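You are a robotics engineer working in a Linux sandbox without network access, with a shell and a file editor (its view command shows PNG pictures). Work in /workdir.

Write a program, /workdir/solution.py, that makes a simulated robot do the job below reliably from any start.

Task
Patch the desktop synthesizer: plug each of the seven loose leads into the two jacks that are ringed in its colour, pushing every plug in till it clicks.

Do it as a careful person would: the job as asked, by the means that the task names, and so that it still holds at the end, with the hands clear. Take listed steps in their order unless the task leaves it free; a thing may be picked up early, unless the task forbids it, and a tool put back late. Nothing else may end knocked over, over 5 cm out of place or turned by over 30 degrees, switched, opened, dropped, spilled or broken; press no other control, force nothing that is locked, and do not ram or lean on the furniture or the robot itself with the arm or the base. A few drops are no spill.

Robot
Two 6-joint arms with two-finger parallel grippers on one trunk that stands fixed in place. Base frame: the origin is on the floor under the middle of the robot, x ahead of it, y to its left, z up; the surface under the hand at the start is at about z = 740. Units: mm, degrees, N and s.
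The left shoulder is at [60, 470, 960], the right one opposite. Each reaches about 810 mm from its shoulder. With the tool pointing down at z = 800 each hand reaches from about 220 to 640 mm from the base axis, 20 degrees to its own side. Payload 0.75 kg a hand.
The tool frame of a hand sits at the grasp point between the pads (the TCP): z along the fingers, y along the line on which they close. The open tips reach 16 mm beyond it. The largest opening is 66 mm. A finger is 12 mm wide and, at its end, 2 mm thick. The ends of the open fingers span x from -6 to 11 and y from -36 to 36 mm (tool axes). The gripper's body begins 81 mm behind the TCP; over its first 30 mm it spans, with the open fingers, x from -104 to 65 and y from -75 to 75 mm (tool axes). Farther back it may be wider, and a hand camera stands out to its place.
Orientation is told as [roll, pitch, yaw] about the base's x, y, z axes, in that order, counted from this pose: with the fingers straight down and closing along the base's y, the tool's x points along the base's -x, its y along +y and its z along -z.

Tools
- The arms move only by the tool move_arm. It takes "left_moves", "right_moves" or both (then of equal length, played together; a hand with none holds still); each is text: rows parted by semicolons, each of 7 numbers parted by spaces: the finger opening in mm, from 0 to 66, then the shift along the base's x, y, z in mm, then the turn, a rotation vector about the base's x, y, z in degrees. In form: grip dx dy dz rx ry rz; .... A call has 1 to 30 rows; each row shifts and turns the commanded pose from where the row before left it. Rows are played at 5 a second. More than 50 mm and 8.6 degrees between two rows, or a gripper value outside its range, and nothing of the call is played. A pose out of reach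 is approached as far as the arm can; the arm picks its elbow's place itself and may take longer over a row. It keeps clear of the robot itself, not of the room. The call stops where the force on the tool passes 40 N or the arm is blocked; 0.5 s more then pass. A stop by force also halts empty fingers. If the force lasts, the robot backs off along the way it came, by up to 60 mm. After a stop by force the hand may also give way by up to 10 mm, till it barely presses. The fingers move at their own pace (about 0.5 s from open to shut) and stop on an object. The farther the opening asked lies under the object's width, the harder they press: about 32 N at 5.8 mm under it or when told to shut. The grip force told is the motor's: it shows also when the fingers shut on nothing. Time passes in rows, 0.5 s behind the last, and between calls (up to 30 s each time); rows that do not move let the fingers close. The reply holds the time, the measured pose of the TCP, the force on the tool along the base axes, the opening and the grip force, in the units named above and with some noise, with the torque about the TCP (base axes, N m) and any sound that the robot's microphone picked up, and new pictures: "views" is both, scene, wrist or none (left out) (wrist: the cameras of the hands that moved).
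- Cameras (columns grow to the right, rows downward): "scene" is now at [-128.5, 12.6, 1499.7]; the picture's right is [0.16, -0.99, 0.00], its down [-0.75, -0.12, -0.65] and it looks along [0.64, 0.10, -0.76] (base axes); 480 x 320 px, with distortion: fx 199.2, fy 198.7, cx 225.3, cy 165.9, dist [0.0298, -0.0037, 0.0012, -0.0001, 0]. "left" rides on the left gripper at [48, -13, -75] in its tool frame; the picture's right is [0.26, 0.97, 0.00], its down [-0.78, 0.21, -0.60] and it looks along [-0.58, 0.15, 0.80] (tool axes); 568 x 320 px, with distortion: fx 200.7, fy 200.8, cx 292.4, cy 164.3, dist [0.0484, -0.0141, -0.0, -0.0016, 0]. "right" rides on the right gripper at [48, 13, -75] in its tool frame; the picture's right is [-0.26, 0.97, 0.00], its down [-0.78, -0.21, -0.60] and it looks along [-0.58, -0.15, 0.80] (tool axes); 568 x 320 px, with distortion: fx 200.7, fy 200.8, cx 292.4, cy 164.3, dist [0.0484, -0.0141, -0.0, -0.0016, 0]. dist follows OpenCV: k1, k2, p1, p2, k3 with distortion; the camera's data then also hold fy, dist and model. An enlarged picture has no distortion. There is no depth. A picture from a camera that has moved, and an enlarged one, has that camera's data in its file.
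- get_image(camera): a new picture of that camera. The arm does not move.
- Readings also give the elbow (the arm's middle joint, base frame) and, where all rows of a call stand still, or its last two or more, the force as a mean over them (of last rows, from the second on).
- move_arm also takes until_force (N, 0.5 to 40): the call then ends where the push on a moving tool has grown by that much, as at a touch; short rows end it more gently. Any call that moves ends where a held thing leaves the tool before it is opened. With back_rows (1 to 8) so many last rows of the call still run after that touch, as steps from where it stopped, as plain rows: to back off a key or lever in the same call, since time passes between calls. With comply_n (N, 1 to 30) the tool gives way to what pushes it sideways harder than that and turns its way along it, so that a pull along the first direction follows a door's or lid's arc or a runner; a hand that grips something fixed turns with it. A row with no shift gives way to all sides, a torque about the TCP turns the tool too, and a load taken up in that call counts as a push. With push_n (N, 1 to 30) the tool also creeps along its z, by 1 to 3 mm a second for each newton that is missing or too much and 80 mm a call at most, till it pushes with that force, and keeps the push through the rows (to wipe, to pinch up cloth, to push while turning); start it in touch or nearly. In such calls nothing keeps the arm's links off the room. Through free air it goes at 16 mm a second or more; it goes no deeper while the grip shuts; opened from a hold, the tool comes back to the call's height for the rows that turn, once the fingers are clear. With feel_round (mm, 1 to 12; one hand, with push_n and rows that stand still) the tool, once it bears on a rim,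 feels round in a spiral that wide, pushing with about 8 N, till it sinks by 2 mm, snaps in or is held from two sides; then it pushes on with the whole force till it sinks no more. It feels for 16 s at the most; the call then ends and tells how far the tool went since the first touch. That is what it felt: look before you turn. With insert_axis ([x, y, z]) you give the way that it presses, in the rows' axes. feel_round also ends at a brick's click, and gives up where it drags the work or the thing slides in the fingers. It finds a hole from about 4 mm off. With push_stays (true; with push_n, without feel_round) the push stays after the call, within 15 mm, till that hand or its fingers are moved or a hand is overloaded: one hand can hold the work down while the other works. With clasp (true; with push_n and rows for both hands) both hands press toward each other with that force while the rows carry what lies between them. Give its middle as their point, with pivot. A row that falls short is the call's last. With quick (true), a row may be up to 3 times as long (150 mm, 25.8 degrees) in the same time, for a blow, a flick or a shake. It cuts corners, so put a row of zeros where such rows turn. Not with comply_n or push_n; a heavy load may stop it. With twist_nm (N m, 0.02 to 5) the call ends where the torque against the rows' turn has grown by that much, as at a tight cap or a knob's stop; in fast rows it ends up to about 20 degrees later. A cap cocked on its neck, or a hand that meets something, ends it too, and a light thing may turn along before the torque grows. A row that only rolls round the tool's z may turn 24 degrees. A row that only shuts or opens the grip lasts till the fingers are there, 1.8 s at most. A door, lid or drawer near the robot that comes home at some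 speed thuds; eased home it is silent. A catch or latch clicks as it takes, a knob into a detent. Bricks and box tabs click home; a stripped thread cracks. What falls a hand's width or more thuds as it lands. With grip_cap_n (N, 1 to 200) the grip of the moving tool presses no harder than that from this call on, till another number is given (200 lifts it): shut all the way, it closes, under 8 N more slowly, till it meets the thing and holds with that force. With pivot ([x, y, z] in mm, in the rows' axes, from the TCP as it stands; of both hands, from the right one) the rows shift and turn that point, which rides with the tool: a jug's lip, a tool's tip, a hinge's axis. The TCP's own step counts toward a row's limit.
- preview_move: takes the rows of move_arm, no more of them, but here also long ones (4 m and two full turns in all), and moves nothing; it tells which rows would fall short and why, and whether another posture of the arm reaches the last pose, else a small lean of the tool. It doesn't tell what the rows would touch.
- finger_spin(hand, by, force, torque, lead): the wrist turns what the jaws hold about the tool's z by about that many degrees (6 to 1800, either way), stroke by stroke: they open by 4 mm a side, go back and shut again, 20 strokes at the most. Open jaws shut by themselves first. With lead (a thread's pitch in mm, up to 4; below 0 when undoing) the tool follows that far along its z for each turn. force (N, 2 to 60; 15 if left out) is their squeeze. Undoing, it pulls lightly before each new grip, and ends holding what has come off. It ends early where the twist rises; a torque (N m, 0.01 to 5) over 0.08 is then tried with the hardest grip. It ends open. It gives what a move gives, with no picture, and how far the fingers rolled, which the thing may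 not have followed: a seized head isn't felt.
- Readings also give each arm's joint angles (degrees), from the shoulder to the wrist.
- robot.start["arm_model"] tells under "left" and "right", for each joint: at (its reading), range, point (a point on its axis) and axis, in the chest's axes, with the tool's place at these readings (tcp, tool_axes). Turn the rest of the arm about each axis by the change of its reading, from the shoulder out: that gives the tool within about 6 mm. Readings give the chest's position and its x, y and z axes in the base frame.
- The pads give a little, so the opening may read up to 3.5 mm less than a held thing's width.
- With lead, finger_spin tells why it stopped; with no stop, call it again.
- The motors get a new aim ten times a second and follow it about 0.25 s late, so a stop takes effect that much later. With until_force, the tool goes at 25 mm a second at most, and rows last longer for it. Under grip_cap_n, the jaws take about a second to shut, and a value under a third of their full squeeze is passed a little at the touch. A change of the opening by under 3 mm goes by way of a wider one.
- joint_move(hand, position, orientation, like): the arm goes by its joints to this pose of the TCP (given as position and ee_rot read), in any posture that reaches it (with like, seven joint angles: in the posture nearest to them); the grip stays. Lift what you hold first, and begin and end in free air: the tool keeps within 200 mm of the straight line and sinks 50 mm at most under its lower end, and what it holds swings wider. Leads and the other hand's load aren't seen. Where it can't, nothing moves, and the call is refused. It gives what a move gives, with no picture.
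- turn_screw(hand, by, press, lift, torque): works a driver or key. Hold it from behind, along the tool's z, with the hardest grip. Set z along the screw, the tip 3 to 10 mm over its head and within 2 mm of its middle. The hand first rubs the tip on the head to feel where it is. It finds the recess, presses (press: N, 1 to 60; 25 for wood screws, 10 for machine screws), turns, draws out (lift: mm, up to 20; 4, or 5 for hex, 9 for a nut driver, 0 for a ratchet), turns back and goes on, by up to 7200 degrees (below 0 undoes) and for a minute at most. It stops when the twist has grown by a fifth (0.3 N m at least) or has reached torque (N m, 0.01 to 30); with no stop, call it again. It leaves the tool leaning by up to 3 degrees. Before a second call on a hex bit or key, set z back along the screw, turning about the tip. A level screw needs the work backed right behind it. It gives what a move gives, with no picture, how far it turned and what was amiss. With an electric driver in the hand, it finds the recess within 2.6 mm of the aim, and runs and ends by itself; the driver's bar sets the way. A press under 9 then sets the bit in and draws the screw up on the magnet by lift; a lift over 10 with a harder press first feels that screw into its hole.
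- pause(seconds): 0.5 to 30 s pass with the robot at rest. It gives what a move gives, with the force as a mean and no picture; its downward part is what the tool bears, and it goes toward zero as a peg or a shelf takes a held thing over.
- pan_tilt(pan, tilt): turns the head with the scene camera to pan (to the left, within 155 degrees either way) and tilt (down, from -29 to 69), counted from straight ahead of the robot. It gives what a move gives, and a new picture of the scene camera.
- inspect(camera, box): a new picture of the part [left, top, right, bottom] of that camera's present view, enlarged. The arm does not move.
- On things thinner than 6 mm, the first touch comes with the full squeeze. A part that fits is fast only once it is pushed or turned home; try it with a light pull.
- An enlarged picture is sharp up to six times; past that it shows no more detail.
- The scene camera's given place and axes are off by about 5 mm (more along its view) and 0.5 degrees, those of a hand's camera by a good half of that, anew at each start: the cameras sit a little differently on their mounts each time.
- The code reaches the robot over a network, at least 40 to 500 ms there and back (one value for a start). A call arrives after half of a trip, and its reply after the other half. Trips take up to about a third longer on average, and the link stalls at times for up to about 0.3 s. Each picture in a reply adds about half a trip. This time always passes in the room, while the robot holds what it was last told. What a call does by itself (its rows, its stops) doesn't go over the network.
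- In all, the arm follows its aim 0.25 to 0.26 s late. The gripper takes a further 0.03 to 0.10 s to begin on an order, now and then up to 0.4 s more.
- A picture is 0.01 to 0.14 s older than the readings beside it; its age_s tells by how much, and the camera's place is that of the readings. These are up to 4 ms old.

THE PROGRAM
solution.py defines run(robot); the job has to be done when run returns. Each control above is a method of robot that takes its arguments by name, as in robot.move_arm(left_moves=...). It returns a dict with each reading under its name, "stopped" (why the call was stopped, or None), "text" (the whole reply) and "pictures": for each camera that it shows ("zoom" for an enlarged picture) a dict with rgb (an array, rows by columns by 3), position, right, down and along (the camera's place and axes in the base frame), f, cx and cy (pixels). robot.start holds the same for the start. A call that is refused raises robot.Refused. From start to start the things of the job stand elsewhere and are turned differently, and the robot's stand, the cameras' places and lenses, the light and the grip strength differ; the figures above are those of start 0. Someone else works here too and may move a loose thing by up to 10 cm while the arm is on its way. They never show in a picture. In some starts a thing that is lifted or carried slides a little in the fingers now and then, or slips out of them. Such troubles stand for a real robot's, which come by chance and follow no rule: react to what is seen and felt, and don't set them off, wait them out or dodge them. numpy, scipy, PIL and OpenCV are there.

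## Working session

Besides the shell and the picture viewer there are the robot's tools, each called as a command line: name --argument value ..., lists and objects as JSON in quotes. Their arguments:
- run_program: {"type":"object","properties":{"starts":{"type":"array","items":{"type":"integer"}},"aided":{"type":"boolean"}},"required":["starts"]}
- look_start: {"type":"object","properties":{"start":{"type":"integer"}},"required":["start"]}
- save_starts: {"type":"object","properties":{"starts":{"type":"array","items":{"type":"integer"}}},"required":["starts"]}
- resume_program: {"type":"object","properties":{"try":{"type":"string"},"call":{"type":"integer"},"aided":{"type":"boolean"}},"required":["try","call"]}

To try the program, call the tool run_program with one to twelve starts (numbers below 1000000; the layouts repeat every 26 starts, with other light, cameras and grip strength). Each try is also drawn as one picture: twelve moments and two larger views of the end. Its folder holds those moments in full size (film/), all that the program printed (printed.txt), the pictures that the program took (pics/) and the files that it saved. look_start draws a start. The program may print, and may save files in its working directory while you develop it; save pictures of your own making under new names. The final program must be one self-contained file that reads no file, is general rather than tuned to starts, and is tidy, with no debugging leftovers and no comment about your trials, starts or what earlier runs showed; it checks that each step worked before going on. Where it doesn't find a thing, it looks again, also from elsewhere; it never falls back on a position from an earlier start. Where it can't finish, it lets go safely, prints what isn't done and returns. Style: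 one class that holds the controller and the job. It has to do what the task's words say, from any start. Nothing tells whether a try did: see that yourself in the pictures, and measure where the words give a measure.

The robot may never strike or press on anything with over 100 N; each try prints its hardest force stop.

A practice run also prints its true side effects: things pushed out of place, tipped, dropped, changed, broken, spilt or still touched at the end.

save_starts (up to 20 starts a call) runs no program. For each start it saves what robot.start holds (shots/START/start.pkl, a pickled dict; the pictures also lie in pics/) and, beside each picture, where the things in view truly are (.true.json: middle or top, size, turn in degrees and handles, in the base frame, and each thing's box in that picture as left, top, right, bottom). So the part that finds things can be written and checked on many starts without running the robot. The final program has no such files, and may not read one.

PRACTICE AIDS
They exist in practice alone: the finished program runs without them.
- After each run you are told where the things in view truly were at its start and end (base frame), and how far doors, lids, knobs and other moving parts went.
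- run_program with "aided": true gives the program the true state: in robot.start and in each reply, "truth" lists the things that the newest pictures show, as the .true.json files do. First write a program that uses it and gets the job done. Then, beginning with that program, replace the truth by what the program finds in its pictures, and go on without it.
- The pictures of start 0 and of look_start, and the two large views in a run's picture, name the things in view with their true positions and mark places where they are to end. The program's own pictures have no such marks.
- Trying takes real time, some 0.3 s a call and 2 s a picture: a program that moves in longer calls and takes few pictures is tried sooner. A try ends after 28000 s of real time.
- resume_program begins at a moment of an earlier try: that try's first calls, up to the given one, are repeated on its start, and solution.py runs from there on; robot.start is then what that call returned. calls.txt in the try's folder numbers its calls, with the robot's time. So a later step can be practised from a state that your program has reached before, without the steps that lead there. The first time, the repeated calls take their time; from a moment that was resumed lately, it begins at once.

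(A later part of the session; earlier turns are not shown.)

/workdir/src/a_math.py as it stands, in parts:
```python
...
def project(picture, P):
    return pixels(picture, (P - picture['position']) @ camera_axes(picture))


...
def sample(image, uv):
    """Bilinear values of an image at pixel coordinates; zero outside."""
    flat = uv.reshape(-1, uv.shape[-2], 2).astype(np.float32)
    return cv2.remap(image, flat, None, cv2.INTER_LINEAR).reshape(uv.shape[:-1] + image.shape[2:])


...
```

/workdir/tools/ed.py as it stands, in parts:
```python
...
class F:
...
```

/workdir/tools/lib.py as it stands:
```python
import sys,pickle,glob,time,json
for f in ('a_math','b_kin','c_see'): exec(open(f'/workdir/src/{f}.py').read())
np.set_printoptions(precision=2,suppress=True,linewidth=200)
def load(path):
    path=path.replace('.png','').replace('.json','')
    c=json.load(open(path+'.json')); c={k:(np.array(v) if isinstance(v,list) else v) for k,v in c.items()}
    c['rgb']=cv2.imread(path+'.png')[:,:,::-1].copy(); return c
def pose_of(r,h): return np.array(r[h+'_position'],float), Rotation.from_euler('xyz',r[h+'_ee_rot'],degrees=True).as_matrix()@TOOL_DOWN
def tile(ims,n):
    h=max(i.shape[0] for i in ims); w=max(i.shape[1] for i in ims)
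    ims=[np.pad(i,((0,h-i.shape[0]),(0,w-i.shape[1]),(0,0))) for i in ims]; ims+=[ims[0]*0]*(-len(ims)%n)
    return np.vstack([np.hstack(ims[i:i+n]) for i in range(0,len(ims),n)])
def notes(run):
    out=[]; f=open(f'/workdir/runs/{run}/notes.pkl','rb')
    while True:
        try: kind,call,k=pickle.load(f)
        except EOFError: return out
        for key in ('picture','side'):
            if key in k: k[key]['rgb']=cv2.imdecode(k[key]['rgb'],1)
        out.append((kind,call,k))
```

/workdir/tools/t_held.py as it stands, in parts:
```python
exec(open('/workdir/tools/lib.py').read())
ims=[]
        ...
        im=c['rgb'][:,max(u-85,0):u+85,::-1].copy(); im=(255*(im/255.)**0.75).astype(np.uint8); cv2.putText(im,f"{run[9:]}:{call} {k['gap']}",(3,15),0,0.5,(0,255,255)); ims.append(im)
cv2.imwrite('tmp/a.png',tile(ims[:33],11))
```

```bash
cd /workdir && python3 - <<'E'
exec(open('tools/lib.py').read())
ims=[]
for n in ('045','053','064','075','081','090','101','113'):
    im=cv2.imread(f'runs/023_start0/pics/{n}_zoom.png')[60:200,220:360][::-1,::-1]
    im=cv2.resize(im,None,fx=3,fy=3,interpolation=cv2.INTER_CUBIC); im=(255*(im/255.)**0.8).astype(np.uint8)
    cv2.putText(im,n,(3,15),0,0.5,(0,255,255)); ims.append(im)
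cv2.imwrite('tmp/a.png',tile(ims,4))
E
```

```text
(no output)
```

View /workdir/tmp/a.png

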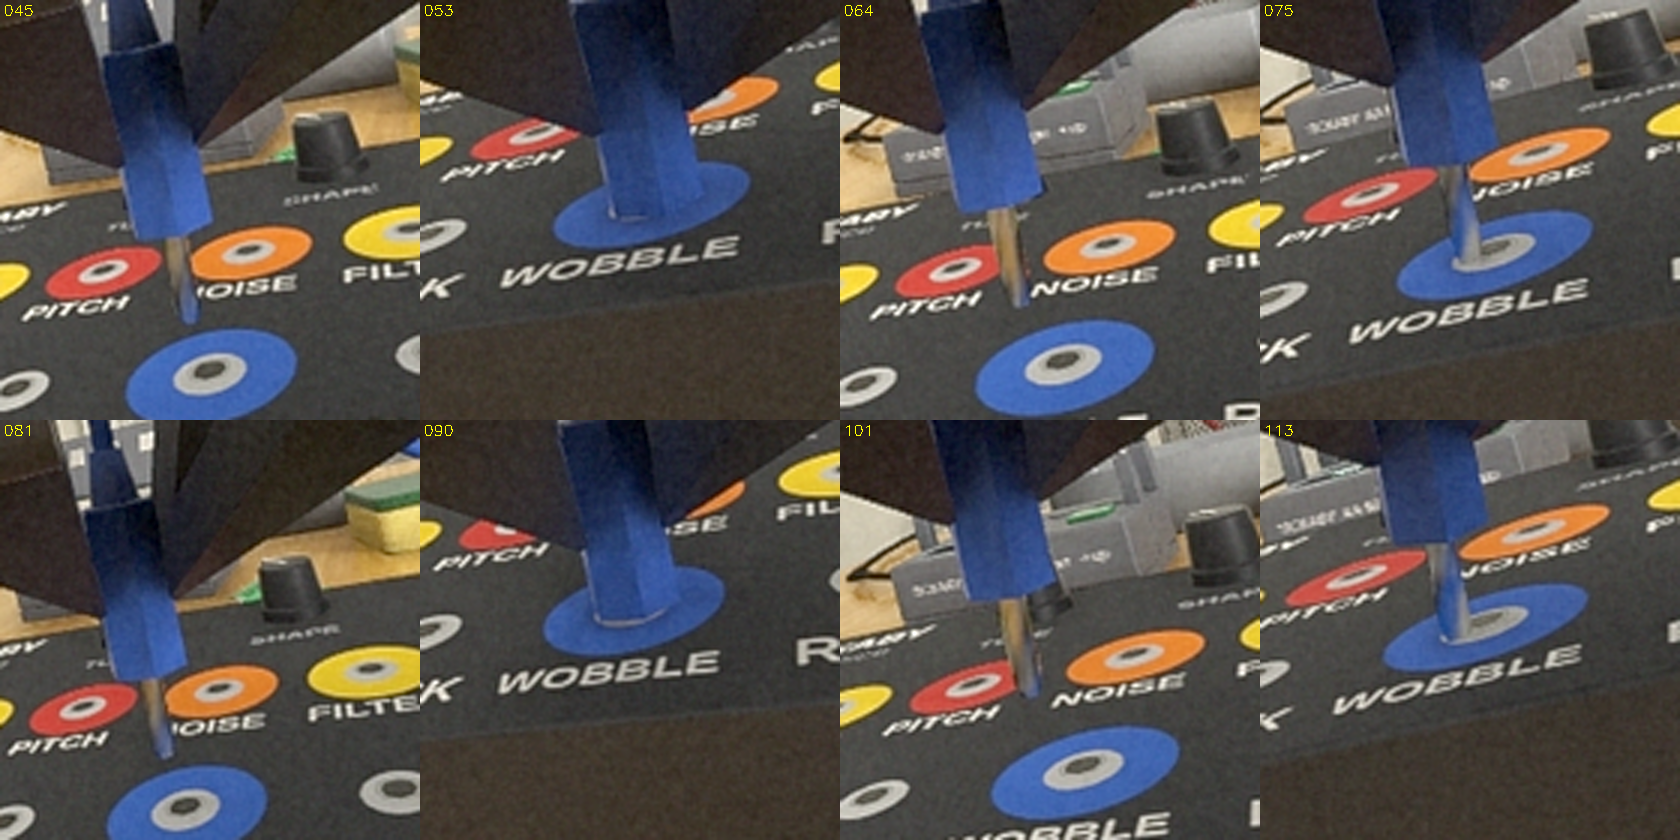

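```bash
cd /workdir && python3 - <<'E'
import json,glob
f=sorted(glob.glob('shots/0/pics/*scene*.true.json'))[0]
t=json.load(open(f))
for x in (t if isinstance(t,list) else t.get('things',t)): print(str(x)[:400])
E
cat runs/021_start5/out.txt | cut -c1-170 | head -150
```

```text
{'name': 'red jack plug', 'centre': [489.0, -483.0, 745.0], 'size': [10.0, 12.0, 47.0], 'yaw': -162.0, 'tilt': 90, 'foot_top_z': [740.0, 751.0], 'box': [354, 179, 362, 189]}
{'name': 'red jack plug', 'centre': [479.0, -442.0, 745.0], 'size': [10.0, 12.0, 47.0], 'yaw': -123.0, 'tilt': 90, 'foot_top_z': [740.0, 750.0], 'box': [345, 180, 352, 188]}
{'name': 'yellow bay lead', 'centre': [266.0, 320.0, 727.0], 'corners': [[327.0, 310.0, 745.0], [231.0, 352.0, 713.0], [229.0, 340.0, 693.0], [310.0, 274.0, 745.0]], 'top_z': 746.0, 'box': [161, 190, 184, 212]}
{'name': 'yellow jack plug', 'centre': [347.0, 301.0, 745.0], 'size': [10.0, 12.0, 47.0], 'yaw': -32.0, 'tilt': 90, 'foot_top_z': [740.0, 750.0]}
{'name': 'yellow jack plug', 'centre': [330.0, 264.0, 745.0], 'size': [10.0, 12.0, 47.0], 'yaw': 157.0, 'tilt': 90, 'foot_top_z': [740.0, 751.0]}
{'name': 'green bay lead', 'centre': [554.0, -202.0, 743.0], 'corners': [[607.0, -190.0, 742.0], [595.0, -167.0, 742.0], [486.0, -210.0, 745.0], [502.0, -247.0, 745.0]], 'top_z': 745.0, 'box': [284, 157, 302, 176]}
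{'name': 'green jack plug', 'centre': [482.0, -256.0, 745.0], 'size': [10.0, 12.0, 47.0], 'yaw': -172.0, 'tilt': 90, 'foot_top_z': [740.0, 750.0]}
{'name': 'green jack plug', 'centre': [466.0, -219.0, 745.0], 'size': [10.0, 12.0, 47.0], 'yaw': -166.0, 'tilt': 90, 'foot_top_z': [740.0, 750.0]}
{'name': 'blue bay lead', 'centre': [296.0, -128.0, 744.0], 'corners': [[339.0, -75.0, 745.0], [302.0, -60.0, 745.0], [263.0, -170.0, 745.0], [291.0, -180.0, 742.0]], 'top_z': 746.0, 'box': [261, 200, 291, 220]}
{'name': 'blue jack plug', 'centre': [310.0, -40.0, 745.0], 'size': [10.0, 12.0, 47.0], 'yaw': 30.0, 'tilt': 90, 'foot_top_z': [740.0, 750.0], 'box': [251, 201, 261, 207]}
{'name': 'blue jack plug', 'centre': [347.0, -54.0, 745.0], 'size': [10.0, 12.0, 47.0], 'yaw': 44.0, 'tilt': 90, 'foot_top_z': [740.0, 750.0], 'box': [255, 195, 265, 200]}
{'name': 'purple bay lead', 'centre': [440.0, 190.0, 743.0], 'corners': [[507.0, 199.0, 745.0], [490.0, 235.0, 745.0], [389.0, 187.0, 742.0], [400.0, 156.0, 742.0]], 'top_z': 745.0, 'box': [202, 163, 216, 184]}
{'name': 'purple jack plug', 'centre': [510.0, 245.0, 745.0], 'size': [10.0, 12.0, 47.0], 'yaw': 2.0, 'tilt': 90, 'foot_top_z': [740.0, 750.0]}
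{'name': 'purple jack plug', 'centre': [527.0, 209.0, 745.0], 'size': [10.0, 12.0, 47.0], 'yaw': 14.0, 'tilt': 90, 'foot_top_z': [740.0, 750.0]}
{'name': 'orange bay lead', 'centre': [300.0, 429.0, 749.0], 'corners': [[367.0, 415.0, 745.0], [258.0, 463.0, 758.0], [250.0, 444.0, 742.0], [348.0, 380.0, 745.0]], 'top_z': 763.0, 'box': [136, 180, 164, 202]}
{'name': 'orange jack plug', 'centre': [386.0, 405.0, 745.0], 'size': [10.0, 12.0, 47.0], 'yaw': -62.0, 'tilt': 90, 'foot_top_z': [740.0, 750.0]}
   1 keys joint_move ['stopped', 'text', 'time', 'left_position', 'left_ee_rot', 'left_ft_force', 'left_wrist_torque', 'left_finger_gap']
   3 keys pan_tilt ['stopped', 'text', 'time', 'left_position', 'left_ee_rot', 'left_ft_force', 'left_wrist_torque', 'left_finger_gap']
   4 keys inspect ['stopped', 'text', '5.00 times; it has an f, cx and cy of its own', 'pictures']
   5 panel [410. -12. 783.] -3.0 0.43 edge 244.0 {0: 'red', 1: 'green', 3: 'blue', 5: 'green', 6: 'purple', 8: 'white', 10: 'yellow', 11: 'red', 12: 'orange', 13: 'yellow
  15   seen red [(1.0, array([ 317., -450.,  745.]), -160), (1.0, array([ 330., -488.,  745.]), -160)]
  15   seen orange [(1.0, array([442., 296., 745.]), 10), (0.97, array([447., 250., 745.]), 9)]
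  15   seen yellow [(1.0, array([507., 340., 745.]), 10), (1.0, array([514., 300., 745.]), 10)]
  15   seen green [(0.89, array([ 434., -261.,  745.]), -157), (0.89, array([ 418., -225.,  745.]), -156), (0.41, array([625.,  64., 745.]), 170), (0.4, array([577.,  18.
  15   seen blue [(0.98, array([312.,  19., 745.]), 100), (0.97, array([273.,   9., 745.]), 100), (0.32, array([ 684., -146.,  745.]), 101)]
  15   seen purple [(1.0, array([363., 218., 745.]), 10), (1.0, array([369., 179., 745.]), 10)]
  15   seen white [(1.0, array([ 290., -342.,  745.]), -170), (1.0, array([ 294., -382.,  745.]), -170), (0.53, array([520., 116., 745.]), 90), (0.33, array([518.,  93., 
  15 == blue t=4.7 real=16 seated=[]
  18   seen blue [(0.99, array([313.,  18., 745.]), 100), (0.99, array([273.,   9., 745.]), 100)]
  18  plugging 0.2 ['right', Plug(middle=array([273.5,   8.6, 745.2]), yaw=100.0), array([ 40., 180.,   0.]), 3]
  20 keys move_arm ['stopped', 'text', 'time', 'left_position', 'left_ee_rot', 'left_ft_force', 'left_wrist_torque', 'left_finger_gap']
  20     miss [-0.  -0.8 -0.7] [ 52.6  30.7 106.3  66.8  31.   76.9]
  21    spot [258.4   1.6 749.1] 104.03 pitch -1.34 agree 0.95 mount [0. 0. 0.]
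  22     miss [-1.  -1.3 -1.7] [ 54.4  35.9 107.2  74.9  30.4  65.6]
  23    spot [259.6   5.7 747.8] 103.89 pitch -2.09 agree 0.96 mount [3.  1.2 1.8]
  24     miss [ 1.2 -0.8  4.4] [ 55.1  39.1 105.4  78.7  29.5  62.1]
  24    offset [-13.9  -2.8   2.6] touch [ 0.8 -0.5  2.5] [-4.6, -11.7, 13.6]
blue lead: stopped in row 2 (right hand): the force on the tool passed its limit at 40 N (the readings are from after the stop); the commanded pose is now the measured on
  27     miss [ 0.8 -0.6 -1. ] [ 53.2   6.  116.7  78.2  29.6  62. ]
  28 == blue t=25.7 real=38 seated=[]
  30   seen blue [(1.0, array([273.,   8., 745.]), 100), (0.99, array([313.,  18., 745.]), 100)]
  30  plugging 0.2 ['right', Plug(middle=array([273.1,   7.9, 745.2]), yaw=100.0), array([ 40., 180.,   0.]), 3]
  32     miss [ 0.9 -2.4 -1.6] [ 52.4  30.9 106.1  66.7  31.2  77.1]
  33    spot [257.7   6.1 749. ] 102.51 pitch -1.71 agree 0.96 mount [3.  1.2 1.8]
  34     miss [-0.3 -1.4 -0.8] [ 55.   36.  106.9  76.   29.4  66.4]
  35    spot [258.7   6.3 748.1] 102.19 pitch -5.42 agree 0.96 mount [3.  1.2 1.8]
  36     miss [1.6 0.1 3.9] [ 55.6  38.9 106.   80.9  28.5  61.7]
  36    offset [-14.4  -1.7   2.9] touch [1.2 0.3 1.9] [-5.9, -14.3, 16.1]
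  37    gap 10.5
  38    held [-0.7  0.6  0.2] [ -0.3 -18.5  -1.8] agree [75.] now [ 5.7 -0.6 15.1] angle 68.49
  39     miss [ 0.  -0.6 -1.8] [  71.9   31.9  113.3 -120.7   45.3  146.3]
  40    panel right [ -3.2 -11.3   2.4] [-0.1 -0.7 -2.2] count 421
  41     miss [-0.6 -0.8 -0.5] [  68.5   36.4  105.3 -119.5   43.6  141.9]
  41    vantage 110.0 45.0 0.0
  43    panel left [-17.4   0.6   9.6] [-3.2  3.9  3. ] count 487
  44     miss [ 0.8 -0.9 -1.3] [  68.3   39.8  104.7 -122.3   45.   146.2]
  45    panel left [-0.1 -0.   0.1] [-3.2  3.9  3. ] count 348
  46    panel right [-1.   1.  -0.4] [-0.1 -0.7 -2.2] count 363
  46    held [-0.8  0.2 -2.9] [-0.1 14.7  0.7] agree [75. 53.] now [ 3.8 -0.8 17.5] angle 53.76
  46    tip [10.6  3.8 16.9] slant 14.81 azimuth 35.0 trim [ 0.3 -0.1 -0.3  1.2  0.1 -0.6]
  47     miss [-2.3  1.4 -3. ] [ 66.9  37.4  99.7 -97.2  30.8 121.5]
  48    panel left [ 0.3  0.2 -0. ] [-3.1  3.9  3. ] count 363
  49    panel right [-1.2 -0.5 -2.5] [-0.5 -0.4 -2.1] count 366
  49    held [-0.5 -0.8 -0.5] [ 0.1  4.6 -1.4] agree [75. 65.] now [ 3.2 -0.1 17.6] angle 49.21
  49    tip [0.3 4.3 4.2] slant 5.1 azimuth 35.0 trim [ 0.  -0.6  0.   0.8 -0.1 -0.6]
  50     miss [-1.6  0.6  0.1] [ 66.2  36.6  97.4 -83.2  28.6 106. ]
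  51    panel left [-0.1  0.1 -0. ] [-3.1  3.9  3. ] count 361
  52    panel right [-0.8 -0.5 -1. ] [-0.7 -0.1 -2. ] count 400
  52    held [0.2 0.  0.3] [ 0.  -0.2  0.1] agree [72. 69.] now [ 3.5 -0.1 17.5] angle 49.37
  52    tip [-0.4  0.9  5.3] slant 0.41 azimuth 35.0 trim [ 0.1 -0.4 -0.1  0.5  0.5 -0.3]
  53     miss [0.8 0.1 2.9] [ 66.   36.7  97.2 -82.5  28.7 105.4]
  53    fine [0.9 0.2 5.4]
  54     miss [0.  0.5 0.7] [ 66.1  36.9  97.3 -83.8  28.7 106.5]
  54    fine [0.2 0.6 3.2]
  55     miss [-0.9  2.1  3.6] [ 66.1  37.8  97.4 -86.   28.2 108.7]
  55    probe [-0.9  2.3 -3.3] [-0.2, 1.3, 5.0]
  56    panel left [ 0.2 -0.3 -0. ] [-3.1  3.9  3. ] count 354
  57    panel right [0.3 0.2 0.2] [-0.6 -0.2 -2. ] count 359
  57    held [ 0.7  0.2 -0.5] [-0.   0.3  0.1] agree [59. 62.] now [ 3.7 -0.3 18.4] angle 49.1
  57    end [ 0.   2.4 -4.4] 0.6
  58     miss [-1.5  0.1 -3.8] [ 66.1  36.9  97.5 -83.   28.2 105.6]
  59    panel left [ 0.   0.1 -0. ] [-3.1  3.9  3. ] count 351
  60    panel right [-0.3 -0.1 -0.2] [-0.7 -0.2 -2. ] count 386
  60    held [-0.3 -0.5  0.2] [ 0.   1.2 -1.5] agree [70. 57.] now [ 3.6  0.2 18. ] angle 47.99
  60    tip [-0.8  0.2  1.5] slant 1.75 azimuth 35.0 trim [-0.  -0.4 -0.1  1.1 -0.  -0.9]
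  61     miss [0.7 1.5 5.8] [ 66.   37.6  96.  -79.5  28.8 101.6]
  61    probe [ 0.5  1.9 -1.2] [-3.4, -8.5, 4.7]
  62    panel left [ 0.  -0.  -0.1] [-3.1  3.9  3. ] count 338
  63    panel right [-0.3 -0.3 -0.2] [-0.7 -0.1 -2. ] count 383
  63    held [-0.3  1.5  0.9] [ 0.1 -1.9  3.4] agree [61. 57.] now [ 4.  -1.3 17.2] angle 49.82
  63    end [ 1.5 -1.3 -0.5] 3.23
  64     miss [-0.7  0.2 -0.3] [ 65.7  36.4  98.  -84.3  26.9 108.3]
  65    panel left [-0.   0.   0.1] [-3.1  3.9  3. ] count 353
  66    panel right [0.2 0.2 0.1] [-0.6 -0.2 -2. ] count 406
  66    held [-0.3 -1.1 -0.8] [ 0.   1.4 -2.3] agree [75. 61.] now [ 3.2 -0.2 17.6] angle 48.48
  66    tip [-0.9  2.3  3.8] slant 2.37 azimuth 35.0 trim [-0.  -0.4  0.1 -0.4  0.1  0.6]
  67     miss [0.5 0.3 3.3] [ 65.8  36.5  97.2 -81.7  28.2 104.2]
  67    fine [0.7 0.7 5.9]
  68     miss [0.1 0.1 0.7] [ 66.   36.9  96.7 -80.3  28.6 102.9]
  68    fine [0.2 0.1 3.2]
  69     miss [-0.7  2.2  2.9] [ 66.1  37.9  96.6 -82.3  28.2 105. ]
  69    probe [-0.8  2.3 -4. ] [-0.3, 1.3, 5.2]
  70    panel left [-0.   0.1  0.2] [-3.2  3.9  3. ] count 348
  71    panel right [0.  0.1 0. ] [-0.7 -0.1 -2. ] count 351
  71    held [ 0.2 -0.7 -0.1] [ 0.   0.2 -2.1] agree [72. 49.] now [ 3.3  0.6 17.8] angle 48.37
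  71    end [-1.2  3.9 -4.4] 2.3
  72     miss [-1.2  1.7 -5. ] [ 66.4  37.7  95.6 -78.1  29.7  98.8]
  73    panel left [-0.1  0.1  0.1] [-3.1  3.9  3. ] count 344
  74    panel right [-0.6 -0.5 -0.5] [-0.8 -0.  -2. ] count 368
  74    held [0.1 1.9 0.7] [ 0.1 -1.9  4.2] agree [64. 58.] now [ 3.9 -1.3 17.5] angle 50.08
  74    tip [ 0.7 -2.1 -0.2] slant 4.93 azimuth 35.0 trim [-0.1 -0.7  0.4  0.5  0.2  0. ]
  75     miss [ 0.1 -1.9  0.8] [ 65.7  36.2  98.7 -86.4  27.3 110.5]
  76    panel left [ 0.1 -0.  -0.1] [-3.1  3.9  3. ] count 359
  77    panel right [1.  0.6 0.7] [-0.6 -0.2 -2. ] count 411
  77    held [-0.2 -1.3 -0.3] [ 0.   1.1 -2.2] agree [67. 66.] now [ 3.6  0.  17.5] angle 49.07
  77    tip [-0.1 -0.3  4.5] slant 2.47 azimuth 35.0 trim [ 0.2 -0.5  0.1  0.6  0.3 -0.1]
  78     miss [-1.8  1.9  4.7] [ 66.2  37.7  97.1 -84.3  28.5 107.2]
  78    probe [-1.9  2.  -2.2] [-2.3, -7.6, 3.2]
  79    panel left [-0.   0.   0.1] [-3.1  3.9  3. ] count 349
  80    panel right [-0.4 -0.2 -0.1] [-0.7 -0.2 -2. ] count 360
  80    held [7.5 1.8 0.5] [-0.  -1.6 -0.2] agree [42. 53.] now [ 9.6 -1.4 22.1] angle 50.66
  80    end [-1.1  0.3 -9.9] 1.34
  81     miss [-0.9 -0.3 -0.1] [ 66.7  36.1  97.6 -84.   29.9 106.4]
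  82    panel left [-0.   0.  -0.1] [-3.1  3.9  3. ] count 371
  83    panel right [ 0.  -0.3 -0. ] [-0.7 -0.1 -2. ] count 421
  83    held [-7.3 -1.4 -0.5] [-0.   0.8  0.7] agree [81. 62.] now [ 3.6 -0.3 17.8] angle 49.87
  83    tip [-0.4  1.2 11.6] slant 1.17 azimuth 35.0 trim [ 0.1 -0.4  0.   0.5 -0.  -0.1]
  84     miss [-1.2  0.5  2.8] [ 66.2  36.5  98.  -84.9  28.6 107.9]
  84    fine [-1.2  0.5  5.3]
  85     miss [ 0.8 -0.5  0.3] [ 65.8  36.7  97.9 -85.   28.1 107.7]
  85    fine [ 0.7 -0.4  2.8]
  86     miss [2.2 1.4 6.5] [ 66.   37.6  97.6 -87.4  28.8 110.4]
  86    probe [ 2.6  1.8 -0.3] [-3.9, -9.1, 8.1]
  87    panel left [ 0.1  0.1 -0.3] [-3.1  3.9  3. ] count 335
  88    panel right [0.3 0.5 0.1] [-0.6 -0.2 -2.1] count 379
  88    held [-0.1  1.   0.7] [ 0.  -0.4  2. ] agree [62. 57.] now [ 4.  -1.3 17.2] angle 50.23
  88    end [ 2.9 -0.5 -0.5] 1.88
  89     miss [-0.7 -0.3 -3.2] [ 65.8  36.9  98.4 -88.3  27.5 112. ]
  90    panel left [-0.  -0.1  0.1] [-3.2  3.9  3. ] count 341
  91    panel right [-0.1  0.1  0.2] [-0.6 -0.2 -2.1] count 384
  91    held [-0.1 -0.  -0.2] [-0.   0.2  0.4] agree [69. 57.] now [ 3.9 -1.3 17.3] angle 50.03
  91    tip [ 0.1 -0.5  0.8] slant 0.8 azimuth 35.0 trim [-0.  -0.3 -0.3  1.3  0.  -0.9]
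  92     miss [-0.6 -0.1  3.9] [ 65.7  37.3  98.5 -89.4  27.  113.9]
  92    probe [-0.5 -0.2 -3.1] [-0.4, 1.5, 4.4]
  93    panel left [-0.  -0.  -0.1] [-3.1  3.9  3. ] count 347
  94    panel right [0.5 0.2 0.2] [-0.6 -0.3 -2. ] count 352
  94    held [6.6 0.5 0. ] [-0.1 -3.1 -2. ] agree [48. 43.] now [ 8.9 -1.8 21.5] angle 53.16
  94    end [-1.7 -0.7 -9.7] 3.72
blue lead: the plug has not clicked in
  96     miss [-0.3  2.2  1.5] [ 67.3  14.9 106.9 -89.6  26.7 113.7]
  98 == blue t=95.7 real=193 seated=[]
 100   seen blue [(1.0, array([326.,  27., 745.]), 110), (0.78, array([450., -44., 745.]), 70), (0.41, array([436.,  22., 745.]), 30), (0.33, array([359., -52., 745.]), 1
 100  plugging inf []
 100  laying 2.17 ['right', Plug(middle=array([326.1,  26.7, 745.2]), yaw=110.0), array([-15.,   0., -12.]), Plug(middle=array([ 303.3, -156.6,  745.2]), yaw=-93.0), arra
 102     miss [ 1.5 -0.2  0.7] [ 69.   48.7  62.9 -19.9  73.3 -32.9]
 103    spot [309.8  14.6 747.4] 110.4 pitch 12.37 agree 0.94 mount [3.  1.2 1.8]
 104     miss [-0.2  0.3  0.8] [ 69.9  52.6  63.1 -20.2  69.6 -31. ]
 105    spot [310.8  15.4 745.4] 108.89 pitch 11.48 agree 0.94 mount [3.  1.3 1.8]
 106     miss [-1.  -0.7  5.2] [ 69.7  57.2  57.5 -20.1  71.4 -30.5]
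 106    offset [-15.3 -11.2   0.2] touch [-0.5 -0.   3.4] [-7.3, -17.9, 10.3]
 107    gap 9.2
 108    held [ 0.7 -0.6 -3.4] [-0.   1.   0.2] agree [74.] now [-4.6 -0.6 12.9] angle 103.98
 109     miss [ 2.9  0.  -3.3] [ 69.3  14.   55.5 -20.4  71.  -30.1]
 110     miss [-0.  -0.3  1.9] [ 62.1  31.4  39.9  26.3  45.  118.6]
 111     miss [ 0.4  0.6 -1. ] [ 42.8  25.1 111.1  26.5  45.  118.6]
 112     miss [-0.7 -0.4  1.2] [ 42.8  30.8 111.4  29.4  39.9 114.4]
```

```bash
cd /workdir && cat > tools/t_tips.py <<'E'
exec(open('/workdir/tools/lib.py').read())
ims=[]
for run in sys.argv[1:]:
  for kind,call,k in notes(run):
    if kind=='held' and 'side' not in k:
        p,R=k['pose']; c=k['picture']; ax=R@k['held'][0]; m=p+R@k['held'][1]
        a,b=np.meshgrid(np.arange(-8,36,0.125),np.arange(-11,11,0.125),indexing='ij')
        P=m+a[...,None]*ax[:,0]+b[...,None]*ax[:,1]
        im=sample(c['rgb'],project(c,P))[:,:,::-1].copy(); cv2.putText(im,f"{run[9:]}:{call} {c['f']:.0f}",(3,15),0,0.45,(0,255,255)); ims.append(im)
cv2.imwrite('tmp/a.png',tile(ims[:33],11))
E
python3 tools/t_tips.py 021_start0 021_start3 021_start5 021_start7
```

```text
(no output)
```

View /workdir/tmp/a.png

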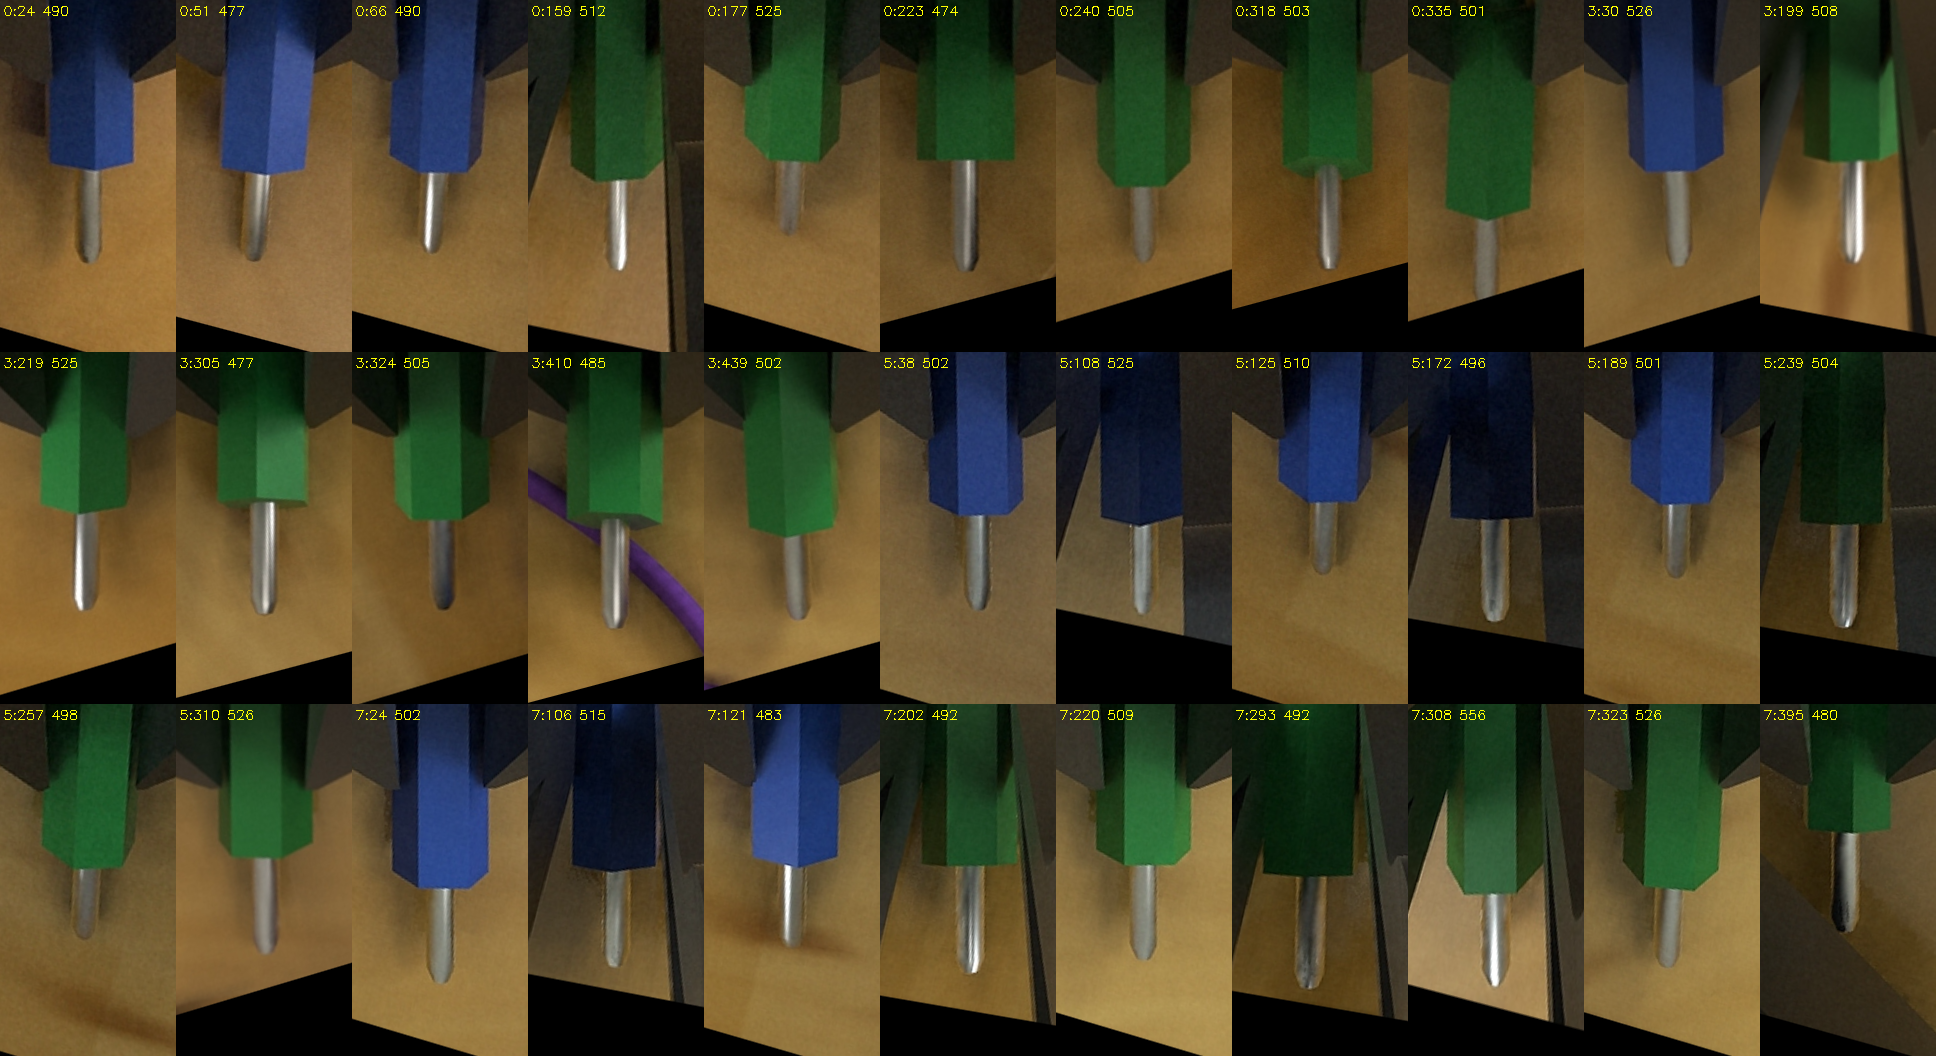

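```bash
cd /workdir && cat > tools/t_pairs.py <<'E'
exec(open('/workdir/tools/lib.py').read())
ims=[]
for run in sys.argv[1:]:
  N=[n for n in notes(run) if n[0]=='held']
  for i,(kind,call,k) in enumerate(N):
    if 'side' not in k and i+2<len(N) and 'side' in N[i+1][2]:
      held=k['held']; row=[]
      for kind,call,k in N[i:i+3]:
        p,R=k['pose']; c=k['picture']; ax=R@held[0]; m=p+R@held[1]
        a,b=np.meshgrid(np.arange(-18,34,0.18),np.arange(-9,9,0.18),indexing='ij')
        P=m+a[...,None]*ax[:,0]+b[...,None]*ax[:,1]
        im=sample(c['rgb'],project(c,P))[:,:,::-1].copy(); im=(255*(im/255.)**0.8).astype(np.uint8); cv2.putText(im,f"{run[9:]}:{call}",(3,15),0,0.45,(0,255,255)); row.append(im)
      ims.append(np.pad(np.hstack(row),((0,4),(0,8),(0,0))))
cv2.imwrite('tmp/a.png',tile(ims[:24],6))
E
python3 tools/t_pairs.py 021_start0 021_start3 021_start5 021_start7
```

```text
(no output)
```

View /workdir/tmp/a.png

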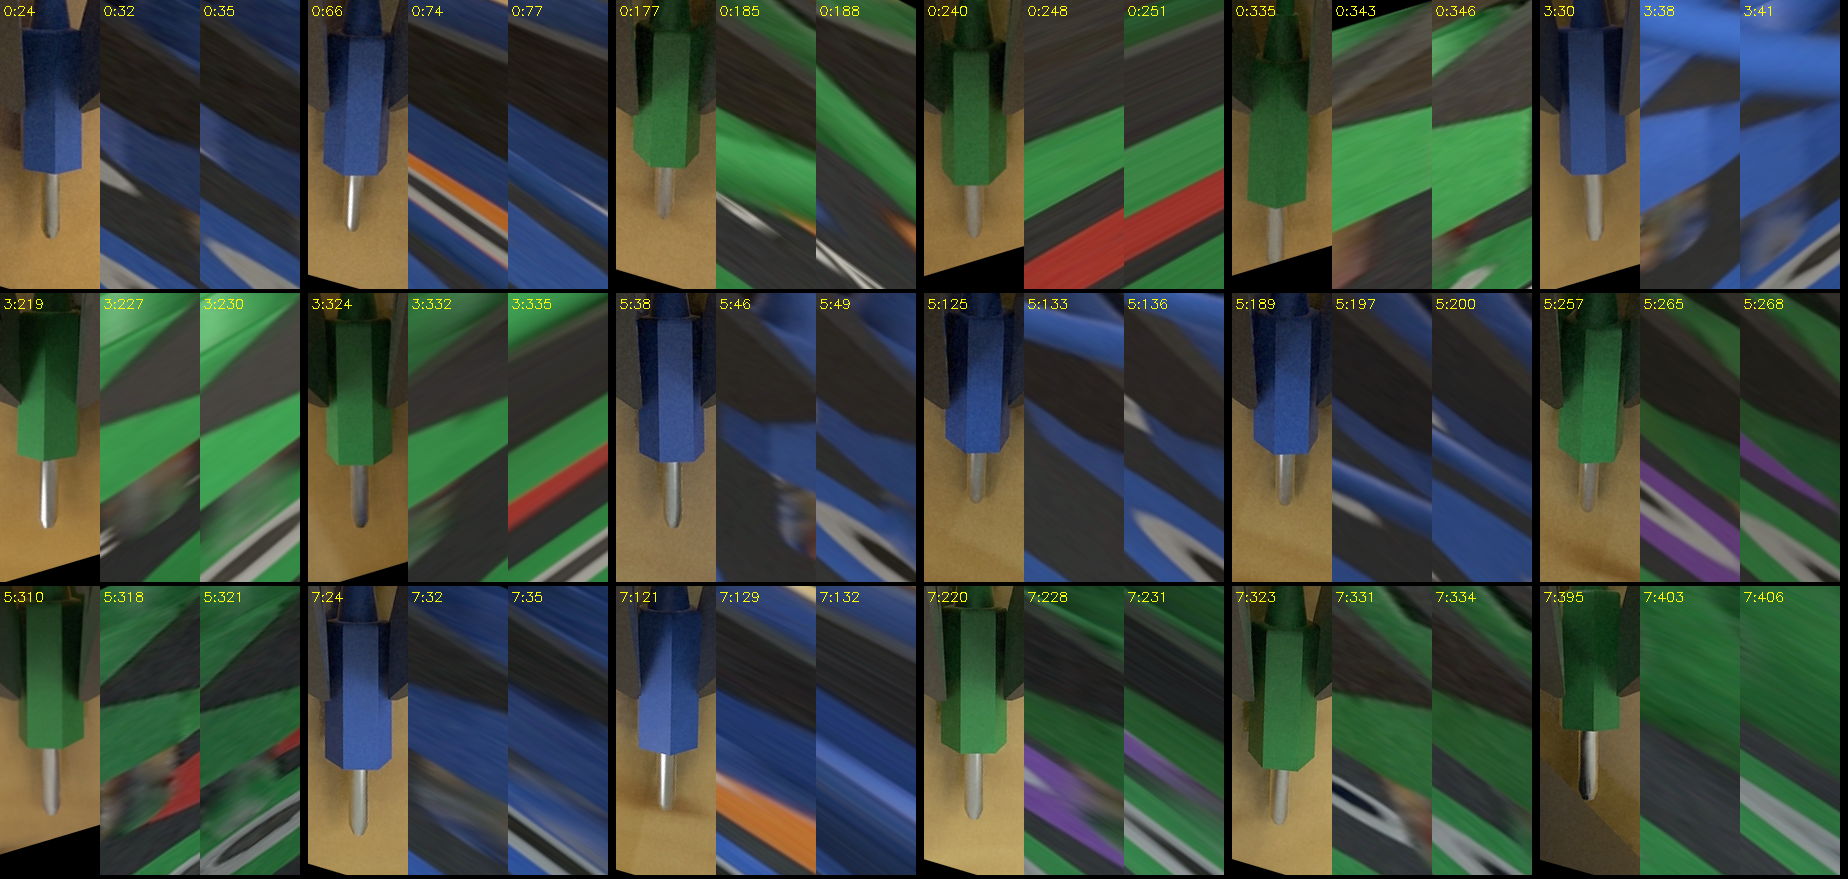

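```bash
cd /workdir && sed -i "s/c=k\['picture'\]; ax=R@held/c=k.get('side',k['picture']); ax=R@held/" tools/t_pairs.py && python3 tools/t_pairs.py 021_start0 021_start3 021_start5 021_start7
```

```text
(no output)
```

View /workdir/tmp/a.png

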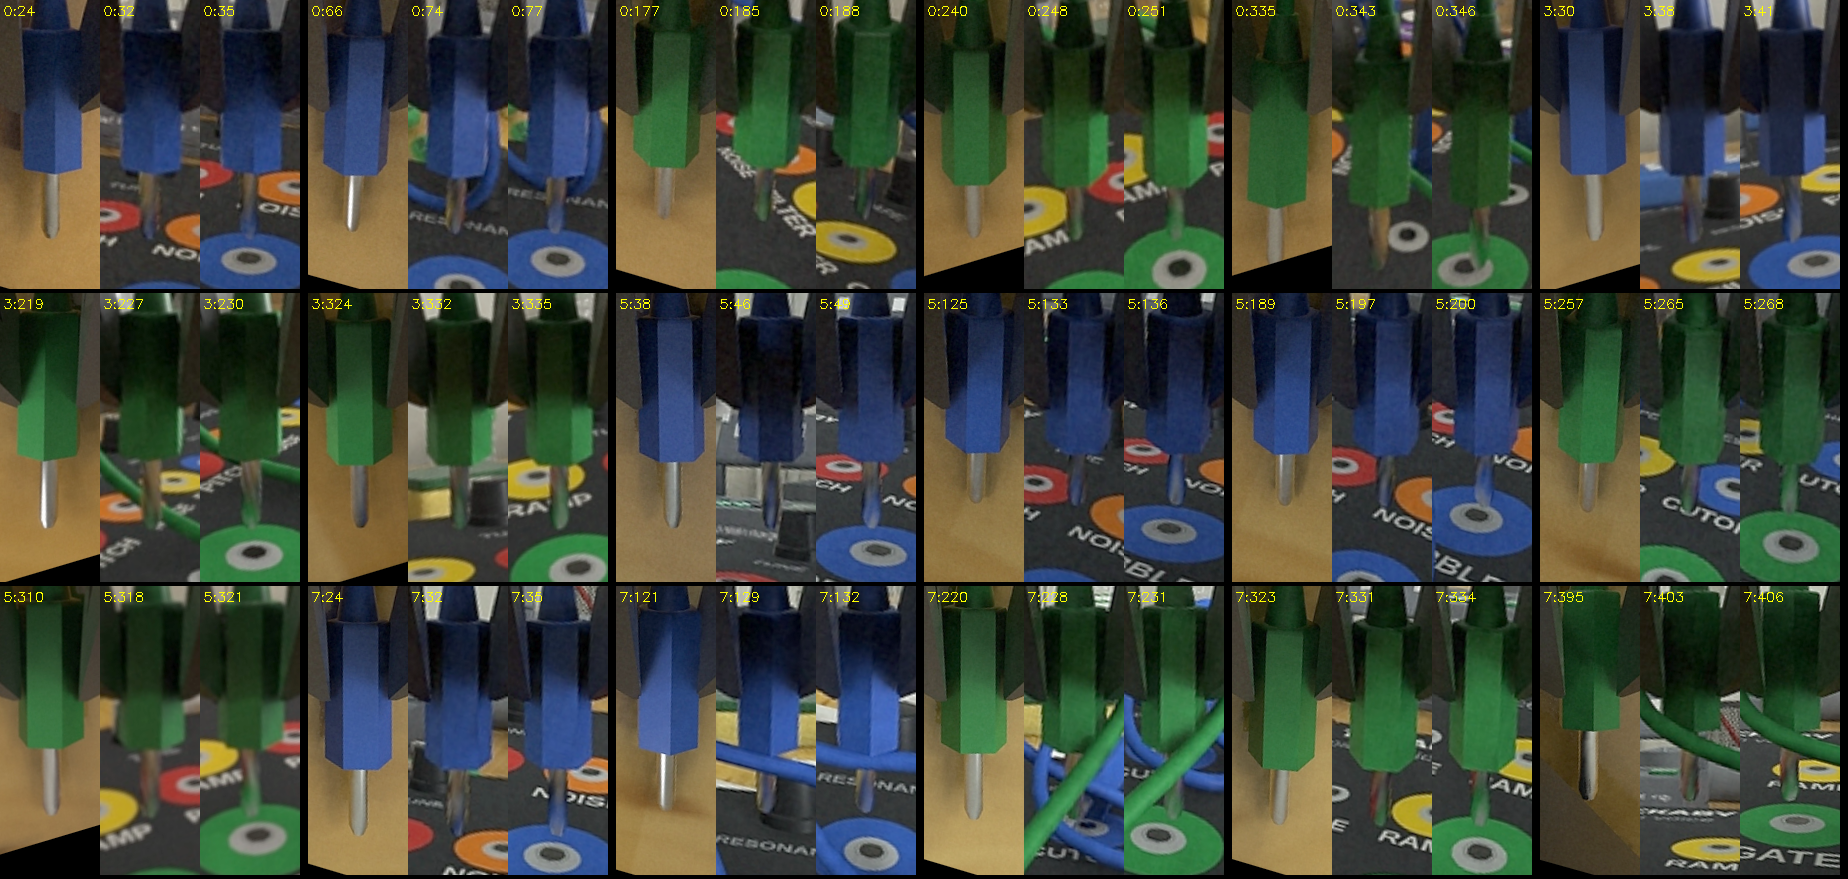

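```bash
cd /workdir && cp -r src tmp/src_v2 && cat tools/ed.py && cat > tmp/e1.py <<'E'
exec(open('/workdir/tools/ed.py').read())
A=F('a_math')
s=A.s if hasattr(A,'s') else None
print([k for k in vars(A)])
E
python3 tmp/e1.py; cat tools/t_fit.py
```

```text
import re
class F:
    def __init__(s, name): s.p=f'/workdir/src/{name}.py'; s.t=open(s.p).read()
    def sub(s, old, new, count=1):
        assert old in s.t, old[:80]
        s.t=s.t.replace(old,new,count) if count else s.t.replace(old,new)
    def method(s, name, text):
        m=re.search(r'    def %s\(.*?(?=\n    def |\n    # [A-Z][a-z ]*\.\n\n|\n\ndef run)'%name, s.t, re.S); assert m, name
        s.t=s.t[:m.start()]+text.strip('\n')+'\n'+s.t[m.end():] if text else s.t[:m.start()]+s.t[m.end()+1:]
    def func(s, name, text):
        m=re.search(r'^def %s\(.*?(?=\n\ndef |\Z)'%name, s.t, re.S|re.M); assert m, name
        s.t=s.t[:m.start()]+text.strip('\n')+'\n'+s.t[m.end():] if text else s.t[:m.start()]+s.t[m.end()+2:]
    def save(s): open(s.p,'w').write(s.t)
['p', 't']
exec(open('/workdir/tools/lib.py').read())
N=notes(sys.argv[1]); A={h:np.eye(3)*0.02 for h in HANDS}; B={h:np.zeros(3) for h in HANDS}
for kind,call,k in N:
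    if kind=='spot':
        p,R=k['pose']; c=k['picture']; g=round(k['gap']/2)*2
        for f in finger_points(g):
            d=sight_finger(c,p+f[:12]@R.T)
            if d is not None:
                d=d@R; M=np.eye(3)-np.outer(d,d); A[k['hand']]+=M; B[k['hand']]+=M@(f[2]-(c['position']-p)@R)
                #print(call,k['hand'],M@(f[2]-(c['position']-p)@R))
mount={h:np.linalg.solve(A[h],B[h]) for h in HANDS}; print(mount)
ims=[]
for kind,call,k in N:
    if kind=='spot' and (call<25 or call>80):
        p,R=k['pose']; c=dict(k['picture']); c['position']=c['position']+R@mount[k['hand']]
        maps=lead_map(c['rgb'],k['palette'],k['name']); m,yaw=k['plug']
        if k['reach']>10:
            P=plan_grid(m-80,m+80,1.,m[2]); F=find_plugs(sample(maps,project(c,P)),P); _,m,yaw=min(F,key=lambda f:norm(f[1]-m))
        else: m,yaw=last
        t=time.time(); ax,mid,ag=fit_plug([(c,maps[...,0],finger_mask(c,p+finger_points(k['gap'])[:,:16]@R.T))],lying(yaw),m,(6,6,8,12,5)); last=mid,bearing(ax[:,0])
        print(call,mid,'yaw %.1f pitch %.1f'%(bearing(ax[:,0]),-np.degrees(np.arcsin(ax[2,0]))),ag,'dist %.1f'%norm(mid-c['position']),round(time.time()-t,2))
        im=c['rgb'][:,:,::-1].copy()
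        for u,v in project(c,plug_rim(c['position'],mid[None],ax[None,:,0],np.zeros(1),0)[0][0]): cv2.circle(im,(int(u*4),int(v*4)),4,(255,0,255),-1,cv2.LINE_AA,2)
        ims.append(im)
cv2.imwrite('tmp/a.png',tile(ims[:12],3))
ims=[]
for kind,call,k in N:
    if kind=='held':
        p,R=k['pose']; c=dict(k['picture']); c['position']=c['position']+R@mount[k['hand']]
        maps=lead_map(c['rgb'],k['palette'],k['name']); ax0,m0=k['held']
        F=p+finger_points(10)[:,:20]@R.T; near=F[[int(((c['position']-p)@R)[1]>0)]]
        sh=finger_mask(c,near)
        ax,mid,ag=fit_plug([(c,maps[...,0],sh)],R@ax0,p+R@m0,(6,2,8,12 if call==137 else 1,2))
        print(call,((mid-p)@R-m0)@ax0,rotvec((R@ax0).T@ax),ag)
        im=(c['rgb'][:,:,::-1]*(0.6+0.9*sh[...,None])).clip(0,255).astype(np.uint8).copy()
        for u,v in project(c,plug_rim(c['position'],mid[None],ax[None,:,0],np.zeros(1),0)[0][0]): cv2.circle(im,(int(u*4),int(v*4)),4,(255,0,255),-1,cv2.LINE_AA,2)
        for u,v in project(c,F[:,:12].reshape(-1,3)): cv2.circle(im,(int(u*4),int(v*4)),6,(0,255,255),-1,cv2.LINE_AA,2)
        ims+=[im]
cv2.imwrite('tmp/a.png',tile(ims,3))
```

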